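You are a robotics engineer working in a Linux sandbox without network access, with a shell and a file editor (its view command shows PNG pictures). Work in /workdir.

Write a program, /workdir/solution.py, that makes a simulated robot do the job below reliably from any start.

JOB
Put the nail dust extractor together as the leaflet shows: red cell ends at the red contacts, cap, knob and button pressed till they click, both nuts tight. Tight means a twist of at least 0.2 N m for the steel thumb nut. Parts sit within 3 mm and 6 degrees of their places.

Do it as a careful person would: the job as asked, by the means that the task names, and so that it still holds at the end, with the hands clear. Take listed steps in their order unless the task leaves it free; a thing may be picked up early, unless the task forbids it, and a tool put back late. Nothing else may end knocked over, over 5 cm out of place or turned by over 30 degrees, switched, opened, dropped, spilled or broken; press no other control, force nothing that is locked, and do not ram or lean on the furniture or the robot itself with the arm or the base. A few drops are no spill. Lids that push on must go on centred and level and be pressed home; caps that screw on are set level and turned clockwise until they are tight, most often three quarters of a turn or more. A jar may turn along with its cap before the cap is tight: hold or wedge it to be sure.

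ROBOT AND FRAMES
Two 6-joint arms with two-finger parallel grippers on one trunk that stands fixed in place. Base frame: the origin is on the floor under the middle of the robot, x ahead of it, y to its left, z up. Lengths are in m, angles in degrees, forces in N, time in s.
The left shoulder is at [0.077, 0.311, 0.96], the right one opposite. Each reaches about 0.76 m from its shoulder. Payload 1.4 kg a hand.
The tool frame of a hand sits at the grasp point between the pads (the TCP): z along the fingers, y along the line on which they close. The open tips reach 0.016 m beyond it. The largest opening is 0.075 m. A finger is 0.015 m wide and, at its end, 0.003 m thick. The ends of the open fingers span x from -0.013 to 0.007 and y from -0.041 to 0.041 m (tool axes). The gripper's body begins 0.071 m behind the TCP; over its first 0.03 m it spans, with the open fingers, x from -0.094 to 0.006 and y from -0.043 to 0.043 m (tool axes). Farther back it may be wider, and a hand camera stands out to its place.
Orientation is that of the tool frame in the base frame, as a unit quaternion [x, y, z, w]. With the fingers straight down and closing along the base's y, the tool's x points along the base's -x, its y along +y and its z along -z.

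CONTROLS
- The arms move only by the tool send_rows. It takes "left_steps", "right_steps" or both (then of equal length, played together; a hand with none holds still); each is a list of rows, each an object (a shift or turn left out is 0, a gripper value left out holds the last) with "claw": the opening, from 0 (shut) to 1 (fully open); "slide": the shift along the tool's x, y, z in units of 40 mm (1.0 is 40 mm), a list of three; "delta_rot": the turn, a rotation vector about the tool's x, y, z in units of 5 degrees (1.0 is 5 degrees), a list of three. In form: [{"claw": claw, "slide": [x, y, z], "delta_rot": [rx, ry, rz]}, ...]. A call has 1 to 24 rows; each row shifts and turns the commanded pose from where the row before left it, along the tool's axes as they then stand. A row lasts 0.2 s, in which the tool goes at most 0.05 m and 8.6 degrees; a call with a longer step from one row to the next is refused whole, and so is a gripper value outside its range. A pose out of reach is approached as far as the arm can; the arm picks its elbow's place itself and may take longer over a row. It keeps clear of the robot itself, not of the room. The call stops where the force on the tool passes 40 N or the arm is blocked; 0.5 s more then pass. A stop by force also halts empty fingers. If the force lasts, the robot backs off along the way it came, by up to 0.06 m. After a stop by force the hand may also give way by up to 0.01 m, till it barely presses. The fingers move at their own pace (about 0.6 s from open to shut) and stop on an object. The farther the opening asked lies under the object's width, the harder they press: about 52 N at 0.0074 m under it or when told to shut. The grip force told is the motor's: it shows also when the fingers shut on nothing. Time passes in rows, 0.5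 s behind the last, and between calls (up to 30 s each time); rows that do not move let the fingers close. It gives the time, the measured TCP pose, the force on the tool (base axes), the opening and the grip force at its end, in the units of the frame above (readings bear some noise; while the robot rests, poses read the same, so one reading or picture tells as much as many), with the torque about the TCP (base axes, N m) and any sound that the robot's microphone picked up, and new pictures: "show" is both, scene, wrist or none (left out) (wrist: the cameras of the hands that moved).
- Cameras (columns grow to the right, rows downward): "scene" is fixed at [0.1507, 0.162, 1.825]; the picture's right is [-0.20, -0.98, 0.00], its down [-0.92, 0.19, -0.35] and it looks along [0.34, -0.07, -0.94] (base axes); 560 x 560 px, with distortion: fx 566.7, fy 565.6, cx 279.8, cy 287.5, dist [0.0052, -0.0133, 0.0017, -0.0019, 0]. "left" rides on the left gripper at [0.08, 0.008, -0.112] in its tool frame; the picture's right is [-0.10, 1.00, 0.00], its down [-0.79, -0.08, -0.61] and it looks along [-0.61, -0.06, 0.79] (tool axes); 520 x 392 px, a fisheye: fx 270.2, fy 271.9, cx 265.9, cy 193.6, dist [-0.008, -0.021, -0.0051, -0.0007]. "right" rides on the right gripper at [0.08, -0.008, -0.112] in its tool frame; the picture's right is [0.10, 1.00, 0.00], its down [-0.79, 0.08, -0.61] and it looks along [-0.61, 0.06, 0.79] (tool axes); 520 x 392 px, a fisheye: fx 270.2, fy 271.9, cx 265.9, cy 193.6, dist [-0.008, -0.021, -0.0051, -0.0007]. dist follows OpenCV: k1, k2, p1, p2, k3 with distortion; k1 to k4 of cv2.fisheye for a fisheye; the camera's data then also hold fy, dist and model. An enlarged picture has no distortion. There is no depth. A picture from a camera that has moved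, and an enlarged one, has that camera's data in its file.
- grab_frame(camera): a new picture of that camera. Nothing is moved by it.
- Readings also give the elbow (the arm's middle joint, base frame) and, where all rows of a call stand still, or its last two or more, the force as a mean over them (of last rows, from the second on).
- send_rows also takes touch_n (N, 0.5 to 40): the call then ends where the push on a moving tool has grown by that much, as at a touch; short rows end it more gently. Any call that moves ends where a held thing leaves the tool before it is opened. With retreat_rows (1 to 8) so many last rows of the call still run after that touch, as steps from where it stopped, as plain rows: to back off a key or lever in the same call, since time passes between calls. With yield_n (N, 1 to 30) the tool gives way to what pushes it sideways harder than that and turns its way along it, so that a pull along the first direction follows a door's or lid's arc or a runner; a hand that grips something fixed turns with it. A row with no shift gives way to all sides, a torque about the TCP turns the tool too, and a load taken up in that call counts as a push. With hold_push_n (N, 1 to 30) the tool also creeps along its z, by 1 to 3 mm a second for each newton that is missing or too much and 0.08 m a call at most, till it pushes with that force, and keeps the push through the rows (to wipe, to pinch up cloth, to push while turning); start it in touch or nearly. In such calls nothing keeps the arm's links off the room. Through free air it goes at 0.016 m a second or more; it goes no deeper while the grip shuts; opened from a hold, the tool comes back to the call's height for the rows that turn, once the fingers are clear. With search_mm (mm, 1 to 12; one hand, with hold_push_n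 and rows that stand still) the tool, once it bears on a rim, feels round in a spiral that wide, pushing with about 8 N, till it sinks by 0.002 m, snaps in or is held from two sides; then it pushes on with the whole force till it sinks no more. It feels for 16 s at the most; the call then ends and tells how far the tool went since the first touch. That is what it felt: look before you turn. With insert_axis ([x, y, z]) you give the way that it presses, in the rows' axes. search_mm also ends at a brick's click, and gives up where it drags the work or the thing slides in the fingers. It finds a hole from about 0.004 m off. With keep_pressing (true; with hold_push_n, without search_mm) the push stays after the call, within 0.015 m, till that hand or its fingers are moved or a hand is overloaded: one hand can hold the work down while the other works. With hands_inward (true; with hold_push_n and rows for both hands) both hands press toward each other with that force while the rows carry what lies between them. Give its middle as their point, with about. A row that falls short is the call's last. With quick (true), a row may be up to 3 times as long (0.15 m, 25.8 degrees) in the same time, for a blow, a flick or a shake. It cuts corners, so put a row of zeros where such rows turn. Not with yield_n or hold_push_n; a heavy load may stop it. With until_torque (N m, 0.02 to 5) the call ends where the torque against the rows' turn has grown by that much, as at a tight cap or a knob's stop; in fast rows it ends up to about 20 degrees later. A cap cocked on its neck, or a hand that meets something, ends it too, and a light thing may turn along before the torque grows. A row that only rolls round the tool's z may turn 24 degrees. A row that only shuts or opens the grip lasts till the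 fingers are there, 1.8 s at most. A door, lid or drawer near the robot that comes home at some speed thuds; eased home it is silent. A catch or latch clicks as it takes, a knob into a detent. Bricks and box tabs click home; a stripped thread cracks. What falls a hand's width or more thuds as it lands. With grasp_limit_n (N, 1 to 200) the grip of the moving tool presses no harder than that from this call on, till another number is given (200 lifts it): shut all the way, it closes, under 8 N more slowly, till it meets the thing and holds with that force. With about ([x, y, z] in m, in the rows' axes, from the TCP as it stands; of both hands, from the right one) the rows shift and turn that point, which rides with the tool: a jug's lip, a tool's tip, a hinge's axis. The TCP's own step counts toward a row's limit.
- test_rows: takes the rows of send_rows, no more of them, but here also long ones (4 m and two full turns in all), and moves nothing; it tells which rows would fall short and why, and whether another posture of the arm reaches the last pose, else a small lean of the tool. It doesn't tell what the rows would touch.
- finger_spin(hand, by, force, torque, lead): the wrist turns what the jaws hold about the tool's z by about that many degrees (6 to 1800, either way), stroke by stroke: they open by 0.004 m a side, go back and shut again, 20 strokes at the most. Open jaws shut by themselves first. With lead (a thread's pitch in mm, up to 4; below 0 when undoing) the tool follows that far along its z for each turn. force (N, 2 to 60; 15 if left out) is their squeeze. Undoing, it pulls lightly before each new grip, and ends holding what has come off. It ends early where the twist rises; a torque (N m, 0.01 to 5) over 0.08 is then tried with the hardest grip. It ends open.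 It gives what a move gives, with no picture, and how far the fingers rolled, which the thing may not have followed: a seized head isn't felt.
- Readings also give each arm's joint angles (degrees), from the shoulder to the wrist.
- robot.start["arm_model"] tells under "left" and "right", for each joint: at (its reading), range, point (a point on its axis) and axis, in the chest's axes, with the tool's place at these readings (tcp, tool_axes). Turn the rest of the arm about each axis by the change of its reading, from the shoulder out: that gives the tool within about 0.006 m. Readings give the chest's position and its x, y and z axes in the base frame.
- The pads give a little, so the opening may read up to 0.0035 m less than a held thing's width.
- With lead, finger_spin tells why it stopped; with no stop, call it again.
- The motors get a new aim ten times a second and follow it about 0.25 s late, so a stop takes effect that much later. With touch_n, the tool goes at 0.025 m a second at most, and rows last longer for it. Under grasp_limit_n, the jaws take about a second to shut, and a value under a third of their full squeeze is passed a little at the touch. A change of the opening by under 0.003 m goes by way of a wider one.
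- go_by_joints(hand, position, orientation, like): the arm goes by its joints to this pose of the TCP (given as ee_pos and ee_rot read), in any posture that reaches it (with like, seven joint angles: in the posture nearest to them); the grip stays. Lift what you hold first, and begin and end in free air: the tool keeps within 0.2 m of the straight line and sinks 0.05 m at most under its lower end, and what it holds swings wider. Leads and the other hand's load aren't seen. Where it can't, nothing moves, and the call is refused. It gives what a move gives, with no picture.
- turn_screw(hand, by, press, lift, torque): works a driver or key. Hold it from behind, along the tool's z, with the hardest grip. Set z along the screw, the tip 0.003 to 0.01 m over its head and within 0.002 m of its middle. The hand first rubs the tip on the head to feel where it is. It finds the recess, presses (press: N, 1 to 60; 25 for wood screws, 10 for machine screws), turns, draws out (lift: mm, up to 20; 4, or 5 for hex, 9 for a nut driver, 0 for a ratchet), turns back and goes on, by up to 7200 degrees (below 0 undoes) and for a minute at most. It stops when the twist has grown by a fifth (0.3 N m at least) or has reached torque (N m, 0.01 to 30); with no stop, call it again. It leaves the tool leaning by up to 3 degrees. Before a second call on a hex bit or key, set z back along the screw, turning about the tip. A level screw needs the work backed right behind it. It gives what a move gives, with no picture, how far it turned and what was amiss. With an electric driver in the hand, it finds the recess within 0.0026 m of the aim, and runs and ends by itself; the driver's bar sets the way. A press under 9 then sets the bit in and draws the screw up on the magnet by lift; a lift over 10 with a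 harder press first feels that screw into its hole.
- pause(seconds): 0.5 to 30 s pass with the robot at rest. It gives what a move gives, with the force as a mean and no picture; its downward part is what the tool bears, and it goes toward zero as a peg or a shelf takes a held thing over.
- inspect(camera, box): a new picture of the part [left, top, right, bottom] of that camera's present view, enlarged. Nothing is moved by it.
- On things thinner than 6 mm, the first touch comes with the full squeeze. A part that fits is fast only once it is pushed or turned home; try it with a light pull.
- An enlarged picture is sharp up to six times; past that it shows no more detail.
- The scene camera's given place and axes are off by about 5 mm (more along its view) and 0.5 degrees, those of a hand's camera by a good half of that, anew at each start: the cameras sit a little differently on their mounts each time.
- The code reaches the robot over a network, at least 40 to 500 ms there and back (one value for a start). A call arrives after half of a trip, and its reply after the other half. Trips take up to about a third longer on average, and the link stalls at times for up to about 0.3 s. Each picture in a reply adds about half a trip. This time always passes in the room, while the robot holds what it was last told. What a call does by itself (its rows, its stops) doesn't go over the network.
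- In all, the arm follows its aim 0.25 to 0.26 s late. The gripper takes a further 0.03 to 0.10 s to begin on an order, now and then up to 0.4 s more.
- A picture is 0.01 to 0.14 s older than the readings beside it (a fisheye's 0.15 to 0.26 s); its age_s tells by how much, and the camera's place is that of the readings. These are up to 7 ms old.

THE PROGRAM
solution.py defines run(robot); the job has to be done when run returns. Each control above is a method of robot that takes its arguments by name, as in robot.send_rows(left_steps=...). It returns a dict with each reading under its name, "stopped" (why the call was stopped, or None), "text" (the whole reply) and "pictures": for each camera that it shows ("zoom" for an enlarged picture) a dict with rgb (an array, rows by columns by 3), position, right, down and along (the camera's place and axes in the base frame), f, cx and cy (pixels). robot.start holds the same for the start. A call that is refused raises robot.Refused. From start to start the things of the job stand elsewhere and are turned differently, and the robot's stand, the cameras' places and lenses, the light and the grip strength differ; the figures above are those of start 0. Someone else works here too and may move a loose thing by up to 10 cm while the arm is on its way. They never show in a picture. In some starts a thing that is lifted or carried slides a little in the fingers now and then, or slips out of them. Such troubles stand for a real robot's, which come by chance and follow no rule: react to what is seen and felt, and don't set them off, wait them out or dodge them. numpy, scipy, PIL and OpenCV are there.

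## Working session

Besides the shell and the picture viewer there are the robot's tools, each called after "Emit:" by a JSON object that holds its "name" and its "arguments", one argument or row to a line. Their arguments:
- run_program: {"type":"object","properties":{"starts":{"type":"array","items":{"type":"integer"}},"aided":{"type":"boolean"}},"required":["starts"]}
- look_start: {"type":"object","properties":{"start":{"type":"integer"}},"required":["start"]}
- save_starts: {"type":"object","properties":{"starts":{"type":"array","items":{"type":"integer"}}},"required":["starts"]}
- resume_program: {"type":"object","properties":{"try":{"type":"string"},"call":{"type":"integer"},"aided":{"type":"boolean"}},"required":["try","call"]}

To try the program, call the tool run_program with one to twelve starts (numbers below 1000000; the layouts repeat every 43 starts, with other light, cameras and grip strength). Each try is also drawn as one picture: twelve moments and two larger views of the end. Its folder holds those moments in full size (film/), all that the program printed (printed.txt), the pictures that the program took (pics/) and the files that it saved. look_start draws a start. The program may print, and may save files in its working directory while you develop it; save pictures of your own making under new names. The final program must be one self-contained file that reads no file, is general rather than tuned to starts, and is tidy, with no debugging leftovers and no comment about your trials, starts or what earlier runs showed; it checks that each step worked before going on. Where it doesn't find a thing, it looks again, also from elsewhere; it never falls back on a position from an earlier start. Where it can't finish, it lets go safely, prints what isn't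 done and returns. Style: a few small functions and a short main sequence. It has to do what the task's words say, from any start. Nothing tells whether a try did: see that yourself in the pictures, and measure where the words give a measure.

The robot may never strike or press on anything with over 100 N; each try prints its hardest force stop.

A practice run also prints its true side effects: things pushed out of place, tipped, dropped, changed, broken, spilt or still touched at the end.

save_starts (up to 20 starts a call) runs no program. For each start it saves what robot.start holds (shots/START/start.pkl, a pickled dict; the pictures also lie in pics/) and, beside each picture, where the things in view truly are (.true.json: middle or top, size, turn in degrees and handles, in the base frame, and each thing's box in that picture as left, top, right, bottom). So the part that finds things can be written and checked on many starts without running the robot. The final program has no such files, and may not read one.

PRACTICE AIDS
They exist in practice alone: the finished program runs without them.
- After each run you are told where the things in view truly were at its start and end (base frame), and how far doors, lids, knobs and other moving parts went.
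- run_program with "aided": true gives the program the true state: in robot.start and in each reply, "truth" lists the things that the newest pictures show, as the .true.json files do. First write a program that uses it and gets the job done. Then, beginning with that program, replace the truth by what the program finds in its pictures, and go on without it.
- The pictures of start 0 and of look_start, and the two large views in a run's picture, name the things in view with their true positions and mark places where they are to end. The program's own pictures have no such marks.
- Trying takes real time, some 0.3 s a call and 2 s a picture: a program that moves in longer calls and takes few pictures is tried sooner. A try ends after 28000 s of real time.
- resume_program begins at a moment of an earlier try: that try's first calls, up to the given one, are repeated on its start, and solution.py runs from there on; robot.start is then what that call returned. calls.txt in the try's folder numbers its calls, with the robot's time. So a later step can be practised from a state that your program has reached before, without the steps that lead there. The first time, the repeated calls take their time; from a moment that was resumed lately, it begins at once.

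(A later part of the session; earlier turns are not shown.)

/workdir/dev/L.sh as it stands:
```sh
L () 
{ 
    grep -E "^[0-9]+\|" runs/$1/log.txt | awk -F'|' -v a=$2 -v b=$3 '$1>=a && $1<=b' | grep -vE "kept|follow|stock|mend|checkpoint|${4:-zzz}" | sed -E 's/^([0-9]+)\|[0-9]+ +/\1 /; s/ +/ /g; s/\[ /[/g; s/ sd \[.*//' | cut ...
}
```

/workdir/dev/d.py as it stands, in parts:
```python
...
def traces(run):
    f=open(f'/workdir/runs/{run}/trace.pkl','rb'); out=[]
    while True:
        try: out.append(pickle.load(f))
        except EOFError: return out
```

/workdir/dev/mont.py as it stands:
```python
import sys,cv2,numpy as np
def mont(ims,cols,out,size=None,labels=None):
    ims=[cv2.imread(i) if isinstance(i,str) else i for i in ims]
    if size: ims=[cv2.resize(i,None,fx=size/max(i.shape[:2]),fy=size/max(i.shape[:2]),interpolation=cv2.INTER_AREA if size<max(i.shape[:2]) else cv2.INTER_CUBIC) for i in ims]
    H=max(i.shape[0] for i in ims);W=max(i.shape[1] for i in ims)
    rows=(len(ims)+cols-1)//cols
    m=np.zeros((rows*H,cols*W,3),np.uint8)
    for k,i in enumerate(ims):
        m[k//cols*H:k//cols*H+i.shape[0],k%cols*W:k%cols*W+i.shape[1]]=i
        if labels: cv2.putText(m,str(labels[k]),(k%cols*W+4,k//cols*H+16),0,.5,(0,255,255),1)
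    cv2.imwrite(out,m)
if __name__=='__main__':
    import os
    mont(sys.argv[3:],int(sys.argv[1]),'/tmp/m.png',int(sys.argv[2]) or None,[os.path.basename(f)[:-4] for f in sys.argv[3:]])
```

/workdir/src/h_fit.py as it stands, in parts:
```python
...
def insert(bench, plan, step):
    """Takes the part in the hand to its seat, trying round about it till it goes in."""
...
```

```bash
cd /workdir; . dev/L.sh; W=150 L 016_start9 416 508 "housing|settled|sink|above|relocated|between|^[0-9|]* nut nut|TRUTH|seat 0|guide|closed" | sed -E 's/ lag \[[^]]*\]//; s/height ([-0-9.]+) \[[^]]*\]/\1/' | cut -c1-120 | head -24; python - <<'E'
import sys; sys.path.insert(0,'/workdir/dev')
from d import *
t=traces('016_start9'); print([(x['n'],round(x['r']['time_s'])) for x in t if 406<=x['n']<=425])
t=traces('016_start1'); print([(x['n'],round(x['r']['time_s'])) for x in t if 383<=x['n']<=425])
E
```

```text
416 stroke 1 4.00 hand [-1.08 0.08 0.01 0.09 0.26 -0.6 ]
419 twist 180 25 [-0.39 1.31 0.16 -1.07 -0.4 -179.47] M [0.01, -0.05, -0.05] [-0.28, -0.07, 0.1] F [9.5, -7.0, 1
426 stroke 2 3.49 hand [-1.79 0.45 1.41 0.06 0.32 -0.67]
429 twist 180 25 [-0.29 0.66 0.12 -0.84 -0.89 -179.17] M [-0.01, -0.08, -0.07] [-0.23, -0.01, 0.12] F [10.2, -
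436 stroke 3 2.99 hand [-1.43 1.93 -0.27 0.27 0.5 -0.55]
439 twist 180 25 [-0.27 0.61 -0. -0.48 -0.85 -179.23] M [-0.04, -0.05, -0.01] [-0.19, 0.02, 0.08] F [9.9, -8.8, 
446 stroke 4 2.66 hand [-2.1 -1.21 0.47 0.27 0.32 -0.45]
449 twist 180 25 [-0.26 0.86 -0.42 -0.7 -0.62 -179.39] M [0.02, 0.01, -0.04] [-0.25, 0.01, 0.08] F [9.5, -7.5, 
456 stroke 5 2.06 hand [-0.74 1.13 1.01 0.08 0.26 -0.46]
459 twist 180 25 [0.74 0.92 -0.09 -0.14 -0.93 -179.47] M [-0.07, -0.08, -0.02] [-0.24, 0.02, 0.09] F [9.6, -7.3
466 stroke 6 1.68 hand [-0.27 -0.01 -0.75 0.31 0.42 -0.61]
469 twist 180 25 [0.14 1.83 -0.78 -0.38 -0.41 -179.3 ] M [0.03, 0.06, -0.07] [-0.22, -0.04, 0.11] F [8.8, -7.2,
476 stroke 7 1.07 hand [-4.04 0.73 -0.8 0.38 0.72 -0.5 ]
479 twist 180 25 [-0.33 1.14 -0.4 -0.27 -0.72 -179.84] M [-0.1, -0.05, -0.07] [-0.07, 0.09, 0.1] F [10.2, -8.4, 
486 stroke 8 0.95 hand [-2.69 1.22 -0.53 0.44 0.57 -0.3 ]
489 twist 180 25 [0.6 2.07 -0.21 -0.35 -0.49 -179.6 ] M [-0.15, -0.08, -0.08] [-0.23, 0.02, 0.07] F [10.6, -7.9, 
496 stroke 9 0.41 hand [-1.08 0.42 -0.09 0.09 0.31 -0.56]
499 twist 180 25 [0.38 1.89 -0.58 -0.38 -0.54 -179.27] M [0.02, 0.1, -0.1] [-0.2, -0.06, 0.14] F [7.4, -6.7, 0.
506 stroke 10 -0.31 hand [-3.12 2.45 0.96 0.47 0.62 -0.32]
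508 GIVEN UP wall clock 1185.80
[(407, 900), (408, 906), (409, 908), (410, 909), (411, 911), (412, 916), (413, 922), (414, 923), (417, 926), (418, 934), (419, 936), (420, 937), (421, 939), (422, 945), (423, 950), (424, 951)]
[(384, 621), (385, 622), (386, 623), (387, 628), (389, 629), (390, 631), (392, 634), (394, 635), (395, 637), (397, 640), (398, 640), (399, 642), (400, 643), (401, 644), (402, 650), (403, 651), (406, 654), (409, 657), (410, 660), (411, 663), (414, 666), (415, 666), (416, 668), (417, 668), (418, 671), (419, 672), (420, 673), (421, 676), (422, 676), (423, 678)]
```

```bash
cd /workdir; wc -l src/*.py; cat cfg.py; cat src/a_geometry.py src/ab_dbg.py
```

```text
  151 src/a_geometry.py
   61 src/ab_dbg.py
  237 src/b_vision.py
  169 src/c_models.py
   64 src/cb_find.py
  237 src/d_arm.py
  193 src/e_bench.py
  211 src/f_plan.py
  153 src/g_move.py
  109 src/h_fit.py
  109 src/i_nut.py
   78 src/z_main.py
 1772 total
{"minutes": 32,
 **{s: ("frame", "grille", "washer", "nut") for s in (10, 9, 7, 0)},
 **{s: ("motor", "fan", "cap", "cell", "knob", "button", "wrist rest") for s in (1, 3, 6)},
 **{s: ("frame", "filter", "grille", "washer") for s in (8, 11, 18)}}
"""Assembles the nail dust extractor.

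Shape models are fitted to the edges in the hand cameras' pictures. The housing doubles as the
target on which the arms are calibrated. Poses are 4 x 4 matrices in m; models are written in mm.
"""
from dataclasses import dataclass, field
from functools import cached_property, lru_cache
from itertools import islice, product

import cv2
import numpy as np
from numpy.linalg import inv, norm
from scipy.spatial.transform import Rotation

MM, DEG = 0.001, np.pi / 180


class Trouble(Exception):
    """A step has not worked."""


# ---------------------------------------------------------------- geometry

def rot(x=0.0, y=0.0, z=0.0):
    return cv2.Rodrigues(np.array([x, y, z], float))[0]


def rotvec(R):
    return Rotation.from_matrix(R).as_rotvec()


def frame(place=(0, 0, 0), R=None):
    T = np.eye(4)
    T[:3, 3] = place
    if R is not None:
        T[:3, :3] = R
    return T


def spot(x=0, y=0, z=0, yaw=0):
    """A level pose, in mm and degrees."""
    return frame(np.array([x, y, z]) * MM, rot(z=yaw * DEG))


def apply(T, points):
    return points @ T[:3, :3].T + T[:3, 3]


def unit(v):
    return v / (norm(v, axis=-1, keepdims=True) + 1e-12)


def moved(T, step):
    return frame(T[:3, 3] + step[:3], rot(*step[3:]) @ T[:3, :3])


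def raised(T, height):
    return frame((0, 0, height)) @ T


def offset(T, origin):
    """The shift and turn that take the origin to T."""
    return np.r_[T[:3, 3] - origin[:3, 3], rotvec(T[:3, :3] @ origin[:3, :3].T)]


def yaw_of(T):
    return np.arctan2(T[1, 0] - T[0, 1], T[0, 0] + T[1, 1])


def tilt_of(T):
    return np.arccos(np.clip(T[2, 2], -1, 1))


def spread(shift, turn):
    """The covariance of a pose, from standard deviations in mm and degrees."""
    return np.diag(np.r_[np.broadcast_to(shift, 3) * MM, np.broadcast_to(turn, 3) * DEG] ** 2)


# ---------------------------------------------------------------- kinematics

DOWN = np.diag([-1.0, 1.0, -1.0])
SIGN = {"left": 1, "right": -1}
BASE = {side: np.array([0.06, 0.3 * sign, 0.96]) for side, sign in SIGN.items()}
UPPER, FORE, BEND = 0.264, np.hypot(0.245, 0.06), np.arctan2(0.06, 0.245)
WRIST = np.array([0.044, 0, 0.1663])
LOW = np.array([-140, -80, 30, -86, -80, -116]) * DEG
HIGH = np.array([140, 112, 170, 86, 80, 116]) * DEG


def pitches(q):
    """How far the upper arm, the forearm and the wrist lean from the vertical."""
    return np.cumsum(q[..., 1:4], axis=-1) - [0, BEND, 0]


def forward(side, q):
    """The tool's pose; q holds yaw, shoulder, elbow, wrist, lean and roll."""
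    turn, pitch, links = rot(z=q[0]), pitches(q), np.array([UPPER, FORE, 0.074])
    R = turn @ rot(y=pitch[2] - np.pi) @ rot(x=q[4]) @ rot(z=q[5]) @ DOWN
    return frame(BASE[side] + turn @ [0.02 + links @ np.sin(pitch), 0, links @ np.cos(pitch)] + R @ WRIST, R)


def inverse(side, T):
    """The joint angles for a pose, or for each of a row of poses."""
    x, y, z = (T[..., :3, 3] - T[..., :3, :3] @ WRIST - BASE[side]).T
    yaw, (ahead, left, up) = np.arctan2(y, x), np.moveaxis((T[..., :3, :3] @ DOWN).T, 1, 0)
    out, across = np.cos(yaw) * ahead + np.sin(yaw) * left, np.cos(yaw) * left - np.sin(yaw) * ahead
    pitch, lean, roll = np.arctan2(out[2], up[2]), -np.arcsin(across[2]), np.arctan2(across[0], across[1])
    r, h = np.hypot(x, y) - 0.02 + 0.074 * np.sin(pitch), z + 0.074 * np.cos(pitch)
    e = np.arccos(np.clip((r * r + h * h - UPPER ** 2 - FORE ** 2) / (2 * UPPER * FORE), -1, 1))
    a = np.arctan2(r, h) - np.arctan2(FORE * np.sin(e), UPPER + FORE * np.cos(e))
    return np.array([yaw, a, e + BEND, pitch + np.pi - a - e - BEND, lean, roll]).T


def derivative(pose_at, x):
    """How a pose shifts and turns with each of its parameters."""
    T = pose_at(x)
    return np.array([offset(pose_at(x + 1e-5 * e), T) / 1e-5 for e in np.eye(len(x))]).T


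def leeway(q):
    """The angle by which the joints keep inside their ranges."""
    return np.minimum(q - LOW, HIGH - q).min(-1)


def body_gap(T):
    """How near the hand comes to the robot's deck and to the feet of its arms."""
    balls = np.array([[87, 0, -120, 22], [-79, 0, -86, 44], [-43, 0, -199, 47], [0, 44, -80, 4], [0, -44, -80, 4],
                      [0, 41, -5, 9], [0, -41, -5, 9]]) * MM
    x, y, z = apply(T, balls[:, :3]).T
    deck = norm(np.maximum([x - 0.162, np.abs(y) - 0.438, z - 0.856, 0.777 - z], 0), axis=0)
    foot = norm(np.maximum([np.hypot(x - 0.06, np.abs(y) - 0.3) - 0.055, z - 1.008], 0), axis=0)
    return (np.minimum(deck, foot) - balls[:, 3]).min()


def hand_pose(place, yaw=0.0, tilt=0.0):
    """Fingers down, turned by yaw and then tilted away from their camera, in degrees."""
    return frame(place, rot(z=yaw * DEG) @ rot(y=-tilt * DEG) @ DOWN)


def read_pose(reading, side):
    return frame(reading[side + "_ee_pos"], Rotation.from_quat(reading[side + "_ee_rot"]).as_matrix())


def read_joints(reading, side):
    """The joint angles that agree best with both the angles and the pose that were read."""
    j, sign = np.array(reading[side + "_joint angles"]) * DEG, SIGN[side]
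    q = np.array([-sign * j[0], j[1], j[3], j[4], sign * (j[5] - np.pi / 2), sign * j[6]])
    J = derivative(lambda x: forward(side, x), q)
    weighted = J.T @ inv(spread(0.1, 0.05))
    return q + np.linalg.solve(weighted @ J + np.eye(6) / (0.04 * DEG) ** 2,
                               weighted @ offset(read_pose(reading, side), forward(side, q)))
import sys, time, pickle, os
np.set_printoptions(precision=2, suppress=True, linewidth=200)
U = np.array([1e3] * 3 + [1 / DEG] * 3)
LOG = {}
def note(*a):
    if LOG.get("robot") is None: return
    if "f" not in LOG: LOG["f"] = open("log.txt", "w", buffering=1)
    print("%d|%.0f" % (LOG["robot"]._n - 1, time.process_time()), *[("%.2f" % x if isinstance(x, (float, np.floating)) else x) for x in a], file=LOG["f"])
def keep(tag, view, items=(), **more):
    if LOG.get("robot") is None: return
    os.makedirs("views", exist_ok=True); LOG["n"] = LOG.get("n", 0) + 1
    name = "views/%03d_%s" % (LOG["n"], tag.replace(" ", "_"))
    cv2.imwrite(name + ".png", view.rgb[:, :, ::-1])
    ident = lambda s: getattr(s, "tag", None)
    pickle.dump(dict(f=view.f, c=view.centre, pose=view.pose, blockers=[(ident(s), T) for s, T in view.blockers], items=[(ident(s), T) for s, T in items], **more), open(name + ".pkl", "wb"))
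    note("  kept", name)
T0 = time.time()
CFG = eval(open("/workdir/cfg.py").read())
def start_number(): return int(os.getcwd().split("start")[-1])
def wanted(step):
    names = CFG.get(start_number())
    return names is None or step.kind.name in names
def tell(r):
    for t in r.get("truth") or []:
        key = (t["name"], tuple(t["centre"]), t["yaw"], t["tilt"])
        if key not in LOG.setdefault("told", set()):
            LOG["told"].add(key); note("TRUTH", *key, {k: v for k, v in t.items() if k not in ("name", "centre", "yaw", "tilt", "size", "box", "foot_top_z")} or "")
def trace(arm, r):
    if LOG.get("robot") is None: return
    if time.time() - T0 > 60 * CFG["minutes"]: note("GIVEN UP wall clock", r["time_s"]); raise SystemExit
    for line in r["text"].split("\n"):
        if not line.startswith(("time_s", "left_", "right_", "chest", "stop", "left joints", "right joints", "truth")) and line.strip(): note("TEXT", line[:300])
    if "t" not in LOG: LOG["t"] = open("trace.pkl", "wb")
    pickle.dump(dict(n=LOG["robot"]._n - 1, side=arm.side, aim=arm.aim, q=arm.q, lag=arm.lag.copy(), r={k: v for k, v in r.items() if k not in ("pictures", "truth")}), LOG["t"]); LOG["t"].flush()
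class Pk(pickle.Pickler):
    def persistent_id(self, o):
        if o is LOG["robot"]: return ("robot", 0)
        if isinstance(o, Kind): return ("kind", KINDS.index(o))
        if isinstance(o, Step): return ("step", STEPS.index(o))
        if isinstance(o, type) and o.__module__ == Pk.__module__: return ("cls", o.__name__)
class Uk(pickle.Unpickler):
    def persistent_load(self, p): return LOG["robot"] if p[0] == "robot" else KINDS[p[1]] if p[0] == "kind" else STEPS[p[1]] if p[0] == "step" else globals()[p[1]]
def checkpoint(bench, step, **more):
    if LOG.get("robot") is None: return
    n = LOG["robot"]._n - 1 + LOG.get("base", 0); os.makedirs("ck", exist_ok=True)
    try:
        with open("ck/%d.pkl" % n, "wb") as f: Pk(f).dump(dict(bench=bench, step=step, **more))
    except Exception as e: note("no checkpoint", e)
    note("checkpoint", n)
def resumed(robot):
    if robot.start["time_s"] < 1: return None
    import glob
    for f in sorted(glob.glob("/workdir/runs/*_start%s/ck/*.pkl" % os.getcwd().split("start")[-1]), reverse=True):
        d = Uk(open(f, "rb")).load()
        if abs(max(a.reading["time_s"] for a in d["bench"].arms.values()) - robot.start["time_s"]) < 0.6:
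            note("resumed", f, robot._n); LOG["more"] = d; return d["bench"]
    raise RuntimeError("no checkpoint at %s" % robot.start["time_s"])
def truths(robot, names=None):
    r = robot.grab_frame(camera="scene")
    for t in r.get("truth") or []:
        if names is None or any(n in t["name"] for n in names): note("TRUTH", t["name"], t.get("centre"), t.get("yaw"), t.get("tilt"), t.get("foot_top_z"))
```

```bash
cd /workdir; cat src/b_vision.py src/c_models.py
```

```text
# ---------------------------------------------------------------- shapes

def box(x, y, z0, z1, at=(0, 0), top=None):
    """A block with half sides x, y (top: those of its upper face)."""
    signs = np.array([[1, 1], [-1, 1], [-1, -1], [1, -1]])
    return np.array([np.c_[signs * half + at, [z] * 4] for half, z in (((x, y), z0), (top or (x, y), z1))]) * MM


def drum(r, z0, z1, at=(0, 0), top=None, n=24):
    """A cylinder or a cone."""
    a = np.arange(n) * 2 * np.pi / n
    ring = np.c_[np.cos(a), np.sin(a)] * 2 / (1 + np.cos(np.pi / n))
    return np.array([np.c_[ring * s + at, [z] * n] for s, z in ((r, z0), (top or r, z1))]) * MM


def rim(x, y, inner_x, inner_y, z0, z1, at=(0, 0)):
    """Four walls round a rectangular opening."""
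    return [wall for s in (1, -1) for wall in (
        box(x, (y - inner_y) / 2, z0, z1, (at[0], at[1] + s * (y + inner_y) / 2)),
        box((x - inner_x) / 2, y, z0, z1, (at[0] + s * (x + inner_x) / 2, at[1])))]


def hole(r, z, at=(0, 0)):
    """The outline of a hole in a top face."""
    return drum(r, z, z + 0.02, at, n=16)


class Shape:
    """Convex solids, each between two rings of corners, with points sampled along their edges."""

    def __init__(self, solids, spacing=2 * MM):
        self.solids, self.first, ends, faces, planes = solids, [], [], [], []
        for low, high in solids:
            middle, nxt = (low + high).mean(0) / 2, np.roll(np.arange(len(low)), -1)
            anchors = np.vstack([low, low[0], high[0]])
            caps = [np.cross(ring[1] - ring[0], ring[2] - ring[1]) for ring in (low, high)]
            normals = unit(np.vstack([np.cross(high[nxt] - low, high - low[nxt]), *caps]) / MM ** 2)
            normals *= np.sign(np.sum(normals * (anchors - middle), 1))[:, None]
            sides, flat = normals[:-2], np.ones_like(low)
            self.first.append(sum(map(len, planes)))
            planes.append(np.c_[normals, np.sum(normals * anchors, 1)])
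            ends += [np.stack(e, 1) for e in ((low, low[nxt]), (high, high[nxt]), (low[nxt], high[nxt]))]
            faces += [np.stack(f, 1) for f in ((sides, flat * normals[-2]), (sides, flat * normals[-1]), (sides, sides[nxt]))]
        self.planes, ends, faces = np.vstack(planes).astype(np.float32), np.vstack(ends), np.vstack(faces)
        run = ends[:, 1] - ends[:, 0]
        length = norm(run, axis=1)
        count = np.where(length > 0.3 * MM, np.maximum(1, np.round(length / spacing)), 0).astype(int)
        edge = np.repeat(np.arange(len(run)), count)
        share = np.concatenate([(np.arange(n) + 0.5) / n for n in count if n])
        self.points, self.ways, self.faces = ends[edge, 0] + run[edge] * share[:, None], unit(run[edge]), faces[edge]
        self.sharp = np.sum(self.faces[:, 0] * self.faces[:, 1], 1) < 0.8
        self.hull = cv2.convexHull((self.points[:, :2] / MM).astype(np.float32))
        self.radius, self.height = norm(self.points[:, :2], axis=1).max(), self.points[:, 2].max()

    def heights(self, points):
        return points.astype(np.float32) @ self.planes[:, :3].T - self.planes[:, 3]

    def gap(self, points):
        """About how near the points come to the shape; below 0 where one is inside."""
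        return np.maximum.reduceat(self.heights(points), self.first, axis=1).min()

    def hides(self, eye, points, grow=-0.1 * MM):
        """Which of the points lie behind a solid, seen from the eye."""
        rate = (eye - points).astype(np.float32) @ self.planes[:, :3].T + 1e-12
        t = (grow - self.heights(points)) / rate
        enter = np.maximum.reduceat(np.where(rate < 0, t, 0), self.first, axis=1)
        leave = np.minimum.reduceat(np.where(rate > 0, t, 1), self.first, axis=1)
        return np.any(np.maximum(enter, 0) < np.minimum(leave, 1), axis=1)

    def outline(self, eye):
        """Indices of the edge points that face the eye."""
        front = np.einsum("nkj,nj->nk", self.faces, unit(eye - self.points)) > 0
        return np.flatnonzero((front[:, 0] != front[:, 1]) | (front.all(1) & self.sharp))


class Wire:
    """Lines that are in sight from wherever they are seen."""

    def __init__(self, lines):
        pieces = [pair for line in lines for pair in zip(line, line[1:])]
        self.points = np.vstack([np.linspace(a, b, 14)[1:-1] for a, b in pieces])
        self.ways = np.repeat([unit(b - a) for a, b in pieces], 12, axis=0)

    def hides(self, eye, points):
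        return np.zeros(len(points), bool)

    def outline(self, eye):
        return np.arange(len(self.points))


# ---------------------------------------------------------------- pictures

def camera_pose(picture):
    u, _, v = np.linalg.svd(np.array([picture["right"], picture["down"], picture["along"]]).T)
    return frame(picture["position"], u @ v)


def sample(image, uv):
    return cv2.remap(image, uv.astype(np.float32), None, cv2.INTER_LINEAR, borderMode=cv2.BORDER_REPLICATE)


class View:
    """A picture without distortion, its camera's pose, and the (shape, pose) pairs in its way."""

    def __init__(self, picture, pose, blockers=(), white=5.25):
        self.rgb, self.f, self.centre = picture["rgb"], picture["f"], np.array([picture["cx"], picture["cy"]])
        self.pose, self.eye, self.blockers, self.white = pose, pose[:3, 3], list(blockers), white

    @cached_property
    def smooth(self):
        return cv2.GaussianBlur(self.rgb.astype(np.float32) + 25, (0, 0), 1.0)

    def tones(self, points):
        return np.log(sample(self.smooth, self.project(points)[None])[0])

    def project(self, points):
        c = apply(inv(self.pose), points)
        return c[..., :2] / np.maximum(c[..., 2:], 1e-3) * self.f + self.centre

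    def covers(self, points):
        uv = self.project(points)
        return np.all((uv > 3) & (uv < np.array(self.rgb.shape[1::-1]) - 4), -1)

    def blocked(self, points):
        hidden = np.zeros(len(points), bool)
        for shape, T in self.blockers:
            hidden |= shape.hides(apply(inv(T), self.eye), apply(inv(T), points), 0.7 * MM)
        return hidden

    def edges(self, shape, T, most=1400):
        """The shape's visible edge points, and the ways that the edges run there."""
        eye = apply(inv(T), self.eye)
        i = shape.outline(eye)
        i = i[self.covers(apply(T, shape.points[i]))]
        i = i[::len(i) // most + 1]
        i = i[~shape.hides(eye, shape.points[i])]
        i = i[~self.blocked(apply(T, shape.points[i]))]
        return apply(T, shape.points[i]), shape.ways[i] @ T[:3, :3].T

    def peaks(self, uv, normal, span):
        """Offsets and strengths of the picture's edges along each normal."""
        s = np.arange(-span - 2, span + 3, dtype=np.float32)
        line, along = uv[:, None] + s[:, None] * normal[:, None], normal[:, None, ::-1] * [2, -2]
        a, b, c = (sample(self.smooth, line + k * along) for k in (-1, 0, 1))
        mean = (a + b + c) / 3
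        slope, light = (mean[:, 2:] - mean[:, :-2]) / 2, mean[:, 2:-2]
        left, mid, right, across = (norm(d / light, axis=2) for d in (slope[:, :-2], slope[:, 1:-1], slope[:, 2:], (a - c)[:, 2:-2] / 4))
        clean = np.maximum(mid - 1.5 * across - 0.006, 0) * ((mid > left) & (mid >= right))
        shift = np.clip(0.5 * (right - left) / (2 * mid - left - right + 1e-9), -0.5, 0.5)
        return s[2:-2] + shift, clean / (clean + 0.03)

    def compare(self, shape, T, span):
        """For each visible edge point: its pixels per shift and turn, and the edges found near it."""
        points, ways = self.edges(shape, T)
        if len(points) < 12:
            return None
        uv, c = self.project(points), apply(inv(self.pose), points)
        normal = unit(self.project(points + MM * ways) - uv)[:, ::-1] * [1, -1]
        rate = np.c_[normal, -np.sum(normal * c[:, :2], 1) / c[:, 2]] * (self.f / c[:, 2:]) @ self.pose[:3, :3].T
        return np.c_[rate, np.cross(points - T[:3, 3], rate)], *self.peaks(uv, normal, span)


@dataclass
class Fit:
    pose: np.ndarray
    support: float  # the share of the outline that the picture bears out
    cov: np.ndarray


def fit(shape, start, views, cov, widths=(8, 4, 2, 1.2), prior=None):
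    """Refines a pose till the shape's edges lie on the pictures', in ever narrower bands of pixels."""
    T, prior, firm = start, start if prior is None else prior, inv(cov)
    for width in widths:
        found = [c for c in (view.compare(shape, T, int(2.5 * width + 3)) for view in views) if c]
        if not found:
            return Fit(start, 0.0, cov)
        J, places, strengths = map(np.concatenate, zip(*found))
        step = np.zeros(6)
        for _ in range(6):
            votes = strengths * np.exp(-0.5 * ((places - (J @ step)[:, None]) / width) ** 2)
            total = votes.sum(1) + 1e-9
            trust = total / (total + 0.25)
            weight = trust / (width ** 2 * max(2, len(J) / 120))
            info = (J.T * weight) @ J + firm
            step = np.linalg.solve(info, J.T @ (weight * (votes * places).sum(1) / total) - firm @ offset(T, prior))
        T = moved(T, step)
    return Fit(T, trust.mean(), inv(info))


class Chart:
    """A picture laid out on a plane, as edge vectors of twice their normal's angle."""

    def __init__(self, view, plane, radius, cell):
        self.view, self.plane, self.cell, self.half = view, plane, cell, int(radius / cell)
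        s = np.arange(-self.half, self.half + 1) * cell
        points = apply(plane, np.stack([*np.meshgrid(s, s), np.zeros((len(s), len(s)))], -1))
        blur = max(0.5, 0.5 * cell * view.f / norm(plane[:3, 3] - view.eye))
        tone = np.log(sample(cv2.GaussianBlur(view.rgb.astype(np.float32), (0, 0), blur), view.project(points)) + 25)
        gx, gy = (cv2.Sobel(tone, -1, *k, scale=1 / 8) for k in ((1, 0), (0, 1)))
        edges = np.dstack([np.sum(gx * gx - gy * gy, 2), np.sum(2 * gx * gy, 2)])
        edges *= view.covers(points)[..., None] / (norm(edges, axis=2, keepdims=True) + 0.05 ** 2)
        self.edges = cv2.GaussianBlur(edges, (0, 0), 0.8)

    def flatten(self, points):
        eye, points = apply(inv(self.plane), self.view.eye), apply(inv(self.plane), points)
        return (eye + (points - eye) * eye[2] / (eye[2] - points[:, 2:]))[:, :2] / self.cell

    def matches(self, points, ways, most=1):
        """The best (score, shift) pairs for an outline that may slide over the plane."""
        flat = self.flatten(points)
        x, y = unit(self.flatten(points + MM * ways) - flat).T
        half = int(np.abs(flat).max(initial=0)) + 1
        if len(points) < 12 or half >= self.half:
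            return []
        stencil = np.zeros((2 * half + 1, 2 * half + 1, 2), np.float32)
        np.add.at(stencil, tuple(np.round(flat).astype(int).T[::-1] + half), np.c_[y * y - x * x, -2 * x * y] / len(flat))
        scores = cv2.matchTemplate(self.edges, stencil, cv2.TM_CCORR)
        v, u = np.nonzero(scores == cv2.dilate(scores, np.ones((9, 9))))
        return [(scores[v[i], u[i]], self.plane[:3, :2] @ (np.array([u[i], v[i]]) + half - self.half) * self.cell)
                for i in np.argsort(-scores[v, u])[:most]]


def search(shape, poses, chart, most=1):
    """The (score, pose) pairs of the poses slid to where they match the chart best, the best first."""
    found = [(score, frame(shift) @ T) for T in poses for score, shift in chart.matches(*chart.view.edges(shape, T), most)]
    return sorted(found, key=lambda pair: -pair[0])


def refit(shape, guess, view, centre, size, reach, cov, rolls=(0,)):
    """Fits a pose after finding where within reach, across the line of sight, the shape shows."""
    axis = unit(view.eye - centre)
    across = unit(np.cross(view.pose[:3, 1], axis))
    plane = frame(centre, np.array([across, np.cross(axis, across), axis]).T)
    poses = [plane @ spot(yaw=roll) @ inv(plane) @ guess for roll in rolls]
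    found = search(shape, poses, Chart(view, plane, size + reach, size / 70))
    fits = [fit(shape, T, [view], cov, prior=guess) for _, T in found[:2]]
    return max(fits, key=lambda f: f.support, default=Fit(guess, 0.0, cov))
# ---------------------------------------------------------------- the things of the job

MAT_TOP, MAT_THICKNESS = 0.746, 6 * MM
STUDS = [(45, 74.1), (45, -74.1)]


def housing_solids():
    """The origin is under its middle; x points to the fan box, y to the side marked ON."""
    solids = [box(45, 84, 0, 24.5, (-70, 0)), box(69.7, 83.7, 0, 5.9, (45, 0)), box(24, 43.9, 24.5, 30, (-78.1, 0)),
              *rim(70.05, 84.05, 66.35, 80.35, 0, 57.8, (44.95, 0)), *rim(23.45, 23.45, 20, 20, 5.9, 12.4, (45, 0))]
    for s in (1, -1):
        stud = (45, 74.1 * s)
        solids += [drum(7.1, 5.9, 57.8, stud, n=16), drum(2.75, 57.8, 103.2, stud, n=16), drum(2.75, 103.2, 104.2, stud, 2, 16),
                   drum(2.65, 24.5, 35, (-78.1, 69.2 * s), n=16)]
        solids += [box(6, 2.6, 30, 40.8, (x, 28.4 * s)) for x in (-89.6, -66.6)]
        solids += [box(half, 3.5, 30, 37.7, (x, 16.5 * s)) for x, half in ((-99, 1.7), (-78.1, 3.85), (-57.2, 1.7))]
        solids += [box(2, 2, 14.2, 44.2, (x + 10 * k, 82.2 * s)) for x in (-8, 68) for k in range(4)]
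    return solids


def fan_solids():
    blade = np.array([[[x, c - w, z - d], [x, c + w, z + d], [x, c + w, z + d - t], [x, c - w, z - d - t]]
                      for x, w, z, d, t, c in ((10, 5.6, 6.7, 4.4, 0.6, 0.9), (49.3, 13.8, 6.3, 3.75, 0.4, 0))]) * MM
    return [drum(13.05, 0, 18), hole(2.85, 18)] + [blade @ rot(z=k * 2 * np.pi / 7).T for k in range(7)]


def cell_solids():
    """It lies along x, red end forward."""
    return [s[..., [2, 0, 1]] + [0, 0, 7 * MM] for s in (drum(7, -24.3, 11.3), drum(7, 11.3, 23.7))]


def knob_solids(r, height):
    return [drum(r, 0, height - 2.1), drum(r, height - 2.1, height, top=r - 2.1)]


def rest_solids():
    a = np.arange(16) // 4 * np.pi / 2 + np.arange(16) % 4 * np.pi / 6
    corners = np.repeat([[22, 42], [-22, 42], [-22, -42], [22, -42]], 4, axis=0)
    rings = [np.c_[corners + r * np.c_[np.cos(a), np.sin(a)], [z] * 16] * MM
             for r, z in ((5.9, 29.7), (5.9, 36), (5.1, 39), (3, 41.2), (0.6, 42))]
    return [box(28, 48, 0, 29.7)] + [np.array(pair) for pair in zip(rings, rings[1:])]


def frame_solids():
    return [*rim(70, 84, 61.4, 63.5, 0.7, 11.9), box(61, 6.3, 0.7, 18.8), *(hole(3.7, 11.9, (0, y)) for y in (74, -74)),
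            *(box(3, 63.5, 0.7, 2.7, (17.8 * k, 0)) for k in range(-3, 4))]


def grille_solids():
    return [*rim(70, 84, 62.4, 63.6, 0, 12.5), box(69, 83, 0, 12.3), box(2.8, 17.4, 12.3, 25),
            *(hole(3.7, 12.5, (0, y)) for y in (74, -74))]


@lru_cache(64)
def gripper_shape(opening):
    """The hand in its tool frame, at an opening in whole mm."""
    solids = [box(50, 43, -110, -64, (-44, 0)), drum(32, -250, -110, (-44, 0), n=8)]
    for s in (1, -1):
        rings = [np.array([[x, y, z], [6, y, z], [6, y + t, z], [x, y + t, z]]) * [1, s, 1] * MM for y in [opening / 2]
                 for x, t, z in ((-8, 3, 16), (-26, 8.4, -11.5), (-58, 21, -45), (-94, 21, -64))]
        solids += [np.array(pair) for pair in zip(rings, rings[1:])]
    sh = Shape(solids, 5 * MM); sh.tag = ('gripper', opening); return sh  # dbg
    return Shape(solids, 5 * MM)


HOUSING = Shape(housing_solids())
CAMERA = Shape([box(14, 22, -128, -98, (82, 0)), box(40, 14, -126, -104, (40, 0))], 10 * MM)
FINGER = np.array([[-30.7, 0, -20], [-8.7, 0, 13], [6, 0, 16], [6, 2.9, 16], [6, 8.3, -11.5], [6, 13.4, -25]])
OPEN_FINGERS = Wire([(FINGER + [0, 37.5, 0]) * [1, s, 1] * MM for s in (1, -1)])
HOUSING.tag, OPEN_FINGERS.tag = 'housing', 'fingers'  # dbg
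MAT_HALF = np.array([148.5, 385]) * MM
MAT = Shape([box(*MAT_HALF / MM, -6, 0)], 6 * MM)
LEAFLET = np.array([[[x, 330, z], [420, 330, z], [420, -330, z], [x, -330, z]] for x, z in ((185, 0), (365, 280))]) * MM
SURROUNDINGS = [Shape([solid], 40 * MM) for solid in (LEAFLET, box(400, 20, 0, 400, (0, -660)))]  # from the mat's middle
MAT.tag = 'mat'  # dbg


@dataclass(eq=False)
class Kind:
    """A sort of part. Its origin is under its middle; lengths are in mm."""
    name: str
    shape: Shape
    symmetry: int  # in how many ways it may be turned
    face: float  # the height of its plainest outline
    paint: list  # points on its top, each with its colour
    grips: list  # the hand's yaw, its shift ahead, and the width between the fingers
    band: tuple  # between which heights the fingers hold it
    slides: tuple = (0,)  # shifts along its length at which it looks much the same

    @cached_property
    def turns(self):
        return np.array([spot(yaw=360 * k / self.symmetry) for k in range(self.symmetry)])

    @cached_property
    def plan(self):
        """Its plainest outline from straight above, as points and the ways that the edges run."""
        eye, shape = np.array([0, 0, 5.0]), self.shape
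        i = shape.outline(eye)
        i = i[~shape.hides(eye, shape.points[i]) & (np.abs(shape.points[i, 2] / MM - self.face) < 7.1)]
        i = i[norm(shape.ways[i, :2], axis=1) > 0.5]
        return shape.points[i] * [1, 1, 0], unit(shape.ways[i] * [1, 1, 0])


def ring_of(r, z, colour):
    return [((r * np.cos(a), r * np.sin(a), z), colour) for a in np.arange(6) * np.pi / 3]


def ends_of(z, colour):
    return [((x, y, z), colour) for x in (-50, 25, 50) for y in (-74, 74)]


# A colour is the logarithm of its share of white in each channel, and how much its brightness varies.
BLACK, DARK, GREY = (-1.35, -1.35, -1.35, 0.25), (-0.85, -0.83, -0.8, 0.45), (-0.55, -0.51, -0.45, 0.22)
WHITE, STEEL, PLEATS = (0, 0, 0.03, 0.3), (0.05, 0.08, 0.12, 0.4), (-0.6, -0.57, -0.54, 0.35)
RED, BLUE, YELLOW = (-0.05, -1.2, -1.25, 0.3), (-1.15, -0.6, -0.03, 0.3), (0.13, 0, -1.35, 0.3)
PINK, COPPER = (0.05, -0.28, -0.11, 0.25), (0, -0.24, -0.33, 0.3)
ROUND = 24

MOTOR = Kind("motor", Shape([box(19, 19, 0, 16.8), drum(12, 16.8, 18.7), drum(2.45, 18.7, 44.4, n=16)]), 4, 16.8,
             ring_of(8, 18.7, DARK) + ring_of(16, 16.8, WHITE), [(0, 0, 38)], (8, 16.8))
FAN = Kind("fan", Shape(fan_solids()), 7, 7, ring_of(8, 18, DARK), [(yaw, 0, 26) for yaw in (0, 17, 34)], (11.3, 18))
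CAP = Kind("cap", Shape(knob_solids(8, 12), MM), ROUND, 10, ring_of(3, 12, YELLOW), [(0, 0, 16)], (1.5, 10))
CELL = Kind("cell", Shape(cell_solids(), MM), 1, 7, [((x, 0, 13), BLUE if x < 0 else RED) for x in (-18, -15, -12, 16, 18, 20)],
            [(0, 0, 14), (180, 0, 14), (90, 0, 49), (-90, 0, 49)], (2, 10))
KNOB = Kind("knob", Shape(knob_solids(11.8, 17), MM), ROUND, 15, ring_of(6, 17, GREY) + ring_of(1, 17, GREY),
            [(0, 0, 23.6)], (3, 15))
BUTTON = Kind("button", Shape(knob_solids(8.5, 14), MM), ROUND, 12, ring_of(3, 14, RED), [(0, 0, 17)], (2, 12))
REST = Kind("wrist rest", Shape(rest_solids()), 2, 36, ring_of(18, 42, PINK), [(90, shift, 56) for shift in (0, -20, 20)], (17, 36))
FRAME = Kind("frame", Shape(frame_solids()), 2, 11.9, ends_of(11.9, GREY), [(0, shift, 13) for shift in (0, -20)], (6, 19))
FILTER = Kind("filter", Shape([*rim(59.2, 27, 56.7, 24.8, 0, 15.4), box(58, 26, 0, 11)]), 2, 15.4, ring_of(18, 12, PLEATS),
              [(0, shift, 54) for shift in (-20, 20, -35)], (8.5, 15.4), (0, 11, -11, 22, -22, 33, -33))
GRILLE = Kind("grille", Shape(grille_solids()), 2, 12.5, ends_of(12.5, COPPER), [(90, 0, 5.6), (0, 0, 34.8)], (14, 25))
WASHER = Kind("washer", Shape([drum(9.5, 0, 8), hole(3.4, 8)], MM), ROUND, 8, ring_of(6.5, 8, BLACK), [(0, 0, 19)], (0.7, 8))
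NUT = Kind("nut", Shape([drum(10.5, 0, 4), drum(12.9, 4, 13), hole(3.07, 13)], MM), ROUND, 13, ring_of(8, 13, STEEL),
           [(0, 0, 25.5)], (2.5, 13))
KINDS = [FRAME, GRILLE, FILTER, REST, FAN, MOTOR, CELL, CAP, BUTTON, WASHER, KNOB, NUT]
for k in KINDS: k.shape.tag = k.name  # dbg


@dataclass(eq=False)
class Step:
    """A part's place in the housing."""
    kind: Kind
    seat: np.ndarray
    entry: float  # how many mm above its seat it meets what guides it
    clicks: bool = False
    drop: float = 0  # how many mm above its seat the fingers have to leave it
    guide: Shape = None  # what guides it, where that has play in the housing


def set_at(shape, T):
    return [apply(T, solid) for solid in shape.solids]


def stud_top(stud, low):
    return Shape([drum(2.75, low, 103.2, stud, n=16), drum(2.75, 103.2, 104.2, stud, 2, 16)], MM)


STEPS = [Step(MOTOR, spot(45, 0, 6), 6.5),
         Step(FAN, spot(45, 0, 26), 25.5, guide=Shape(set_at(MOTOR.shape, spot(45, 0, 6)))),
         Step(CAP, spot(45, 0, 44), 7.5, True, guide=Shape([drum(13.05, 38, 44, (45, 0)), drum(2.45, 44, 50.4, (45, 0), n=16)], MM)),
         Step(CELL, spot(-89.6, 0, 31, 90), 8), Step(CELL, spot(-66.6, 0, 31, -90), 8),
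         Step(KNOB, spot(-78.1, -69.2, 26.2), 9, True), Step(BUTTON, spot(-78.1, 69.2, 26.2), 9, True),
         Step(REST, spot(-78.1, 0, 25), 5), Step(FRAME, spot(45, 0, 58), 46),
         *(Step(FILTER, spot(45, y, 61.3), 8.7, drop=9.5, guide=Shape(set_at(FRAME.shape, spot(45, 0, 58)))) for y in (35, -35)),
         Step(GRILLE, spot(45, 0, 70), 34),
         *(Step(WASHER, spot(*stud, 82.5), 21.5, guide=stud_top(stud, 83)) for stud in STUDS),
         *(Step(NUT, spot(*stud, 90.5), 13.5, guide=stud_top(stud, 91)) for stud in STUDS)]
for i, st in enumerate(STEPS): st.guide and setattr(st.guide, 'tag', ('guide', i))  # dbg
```

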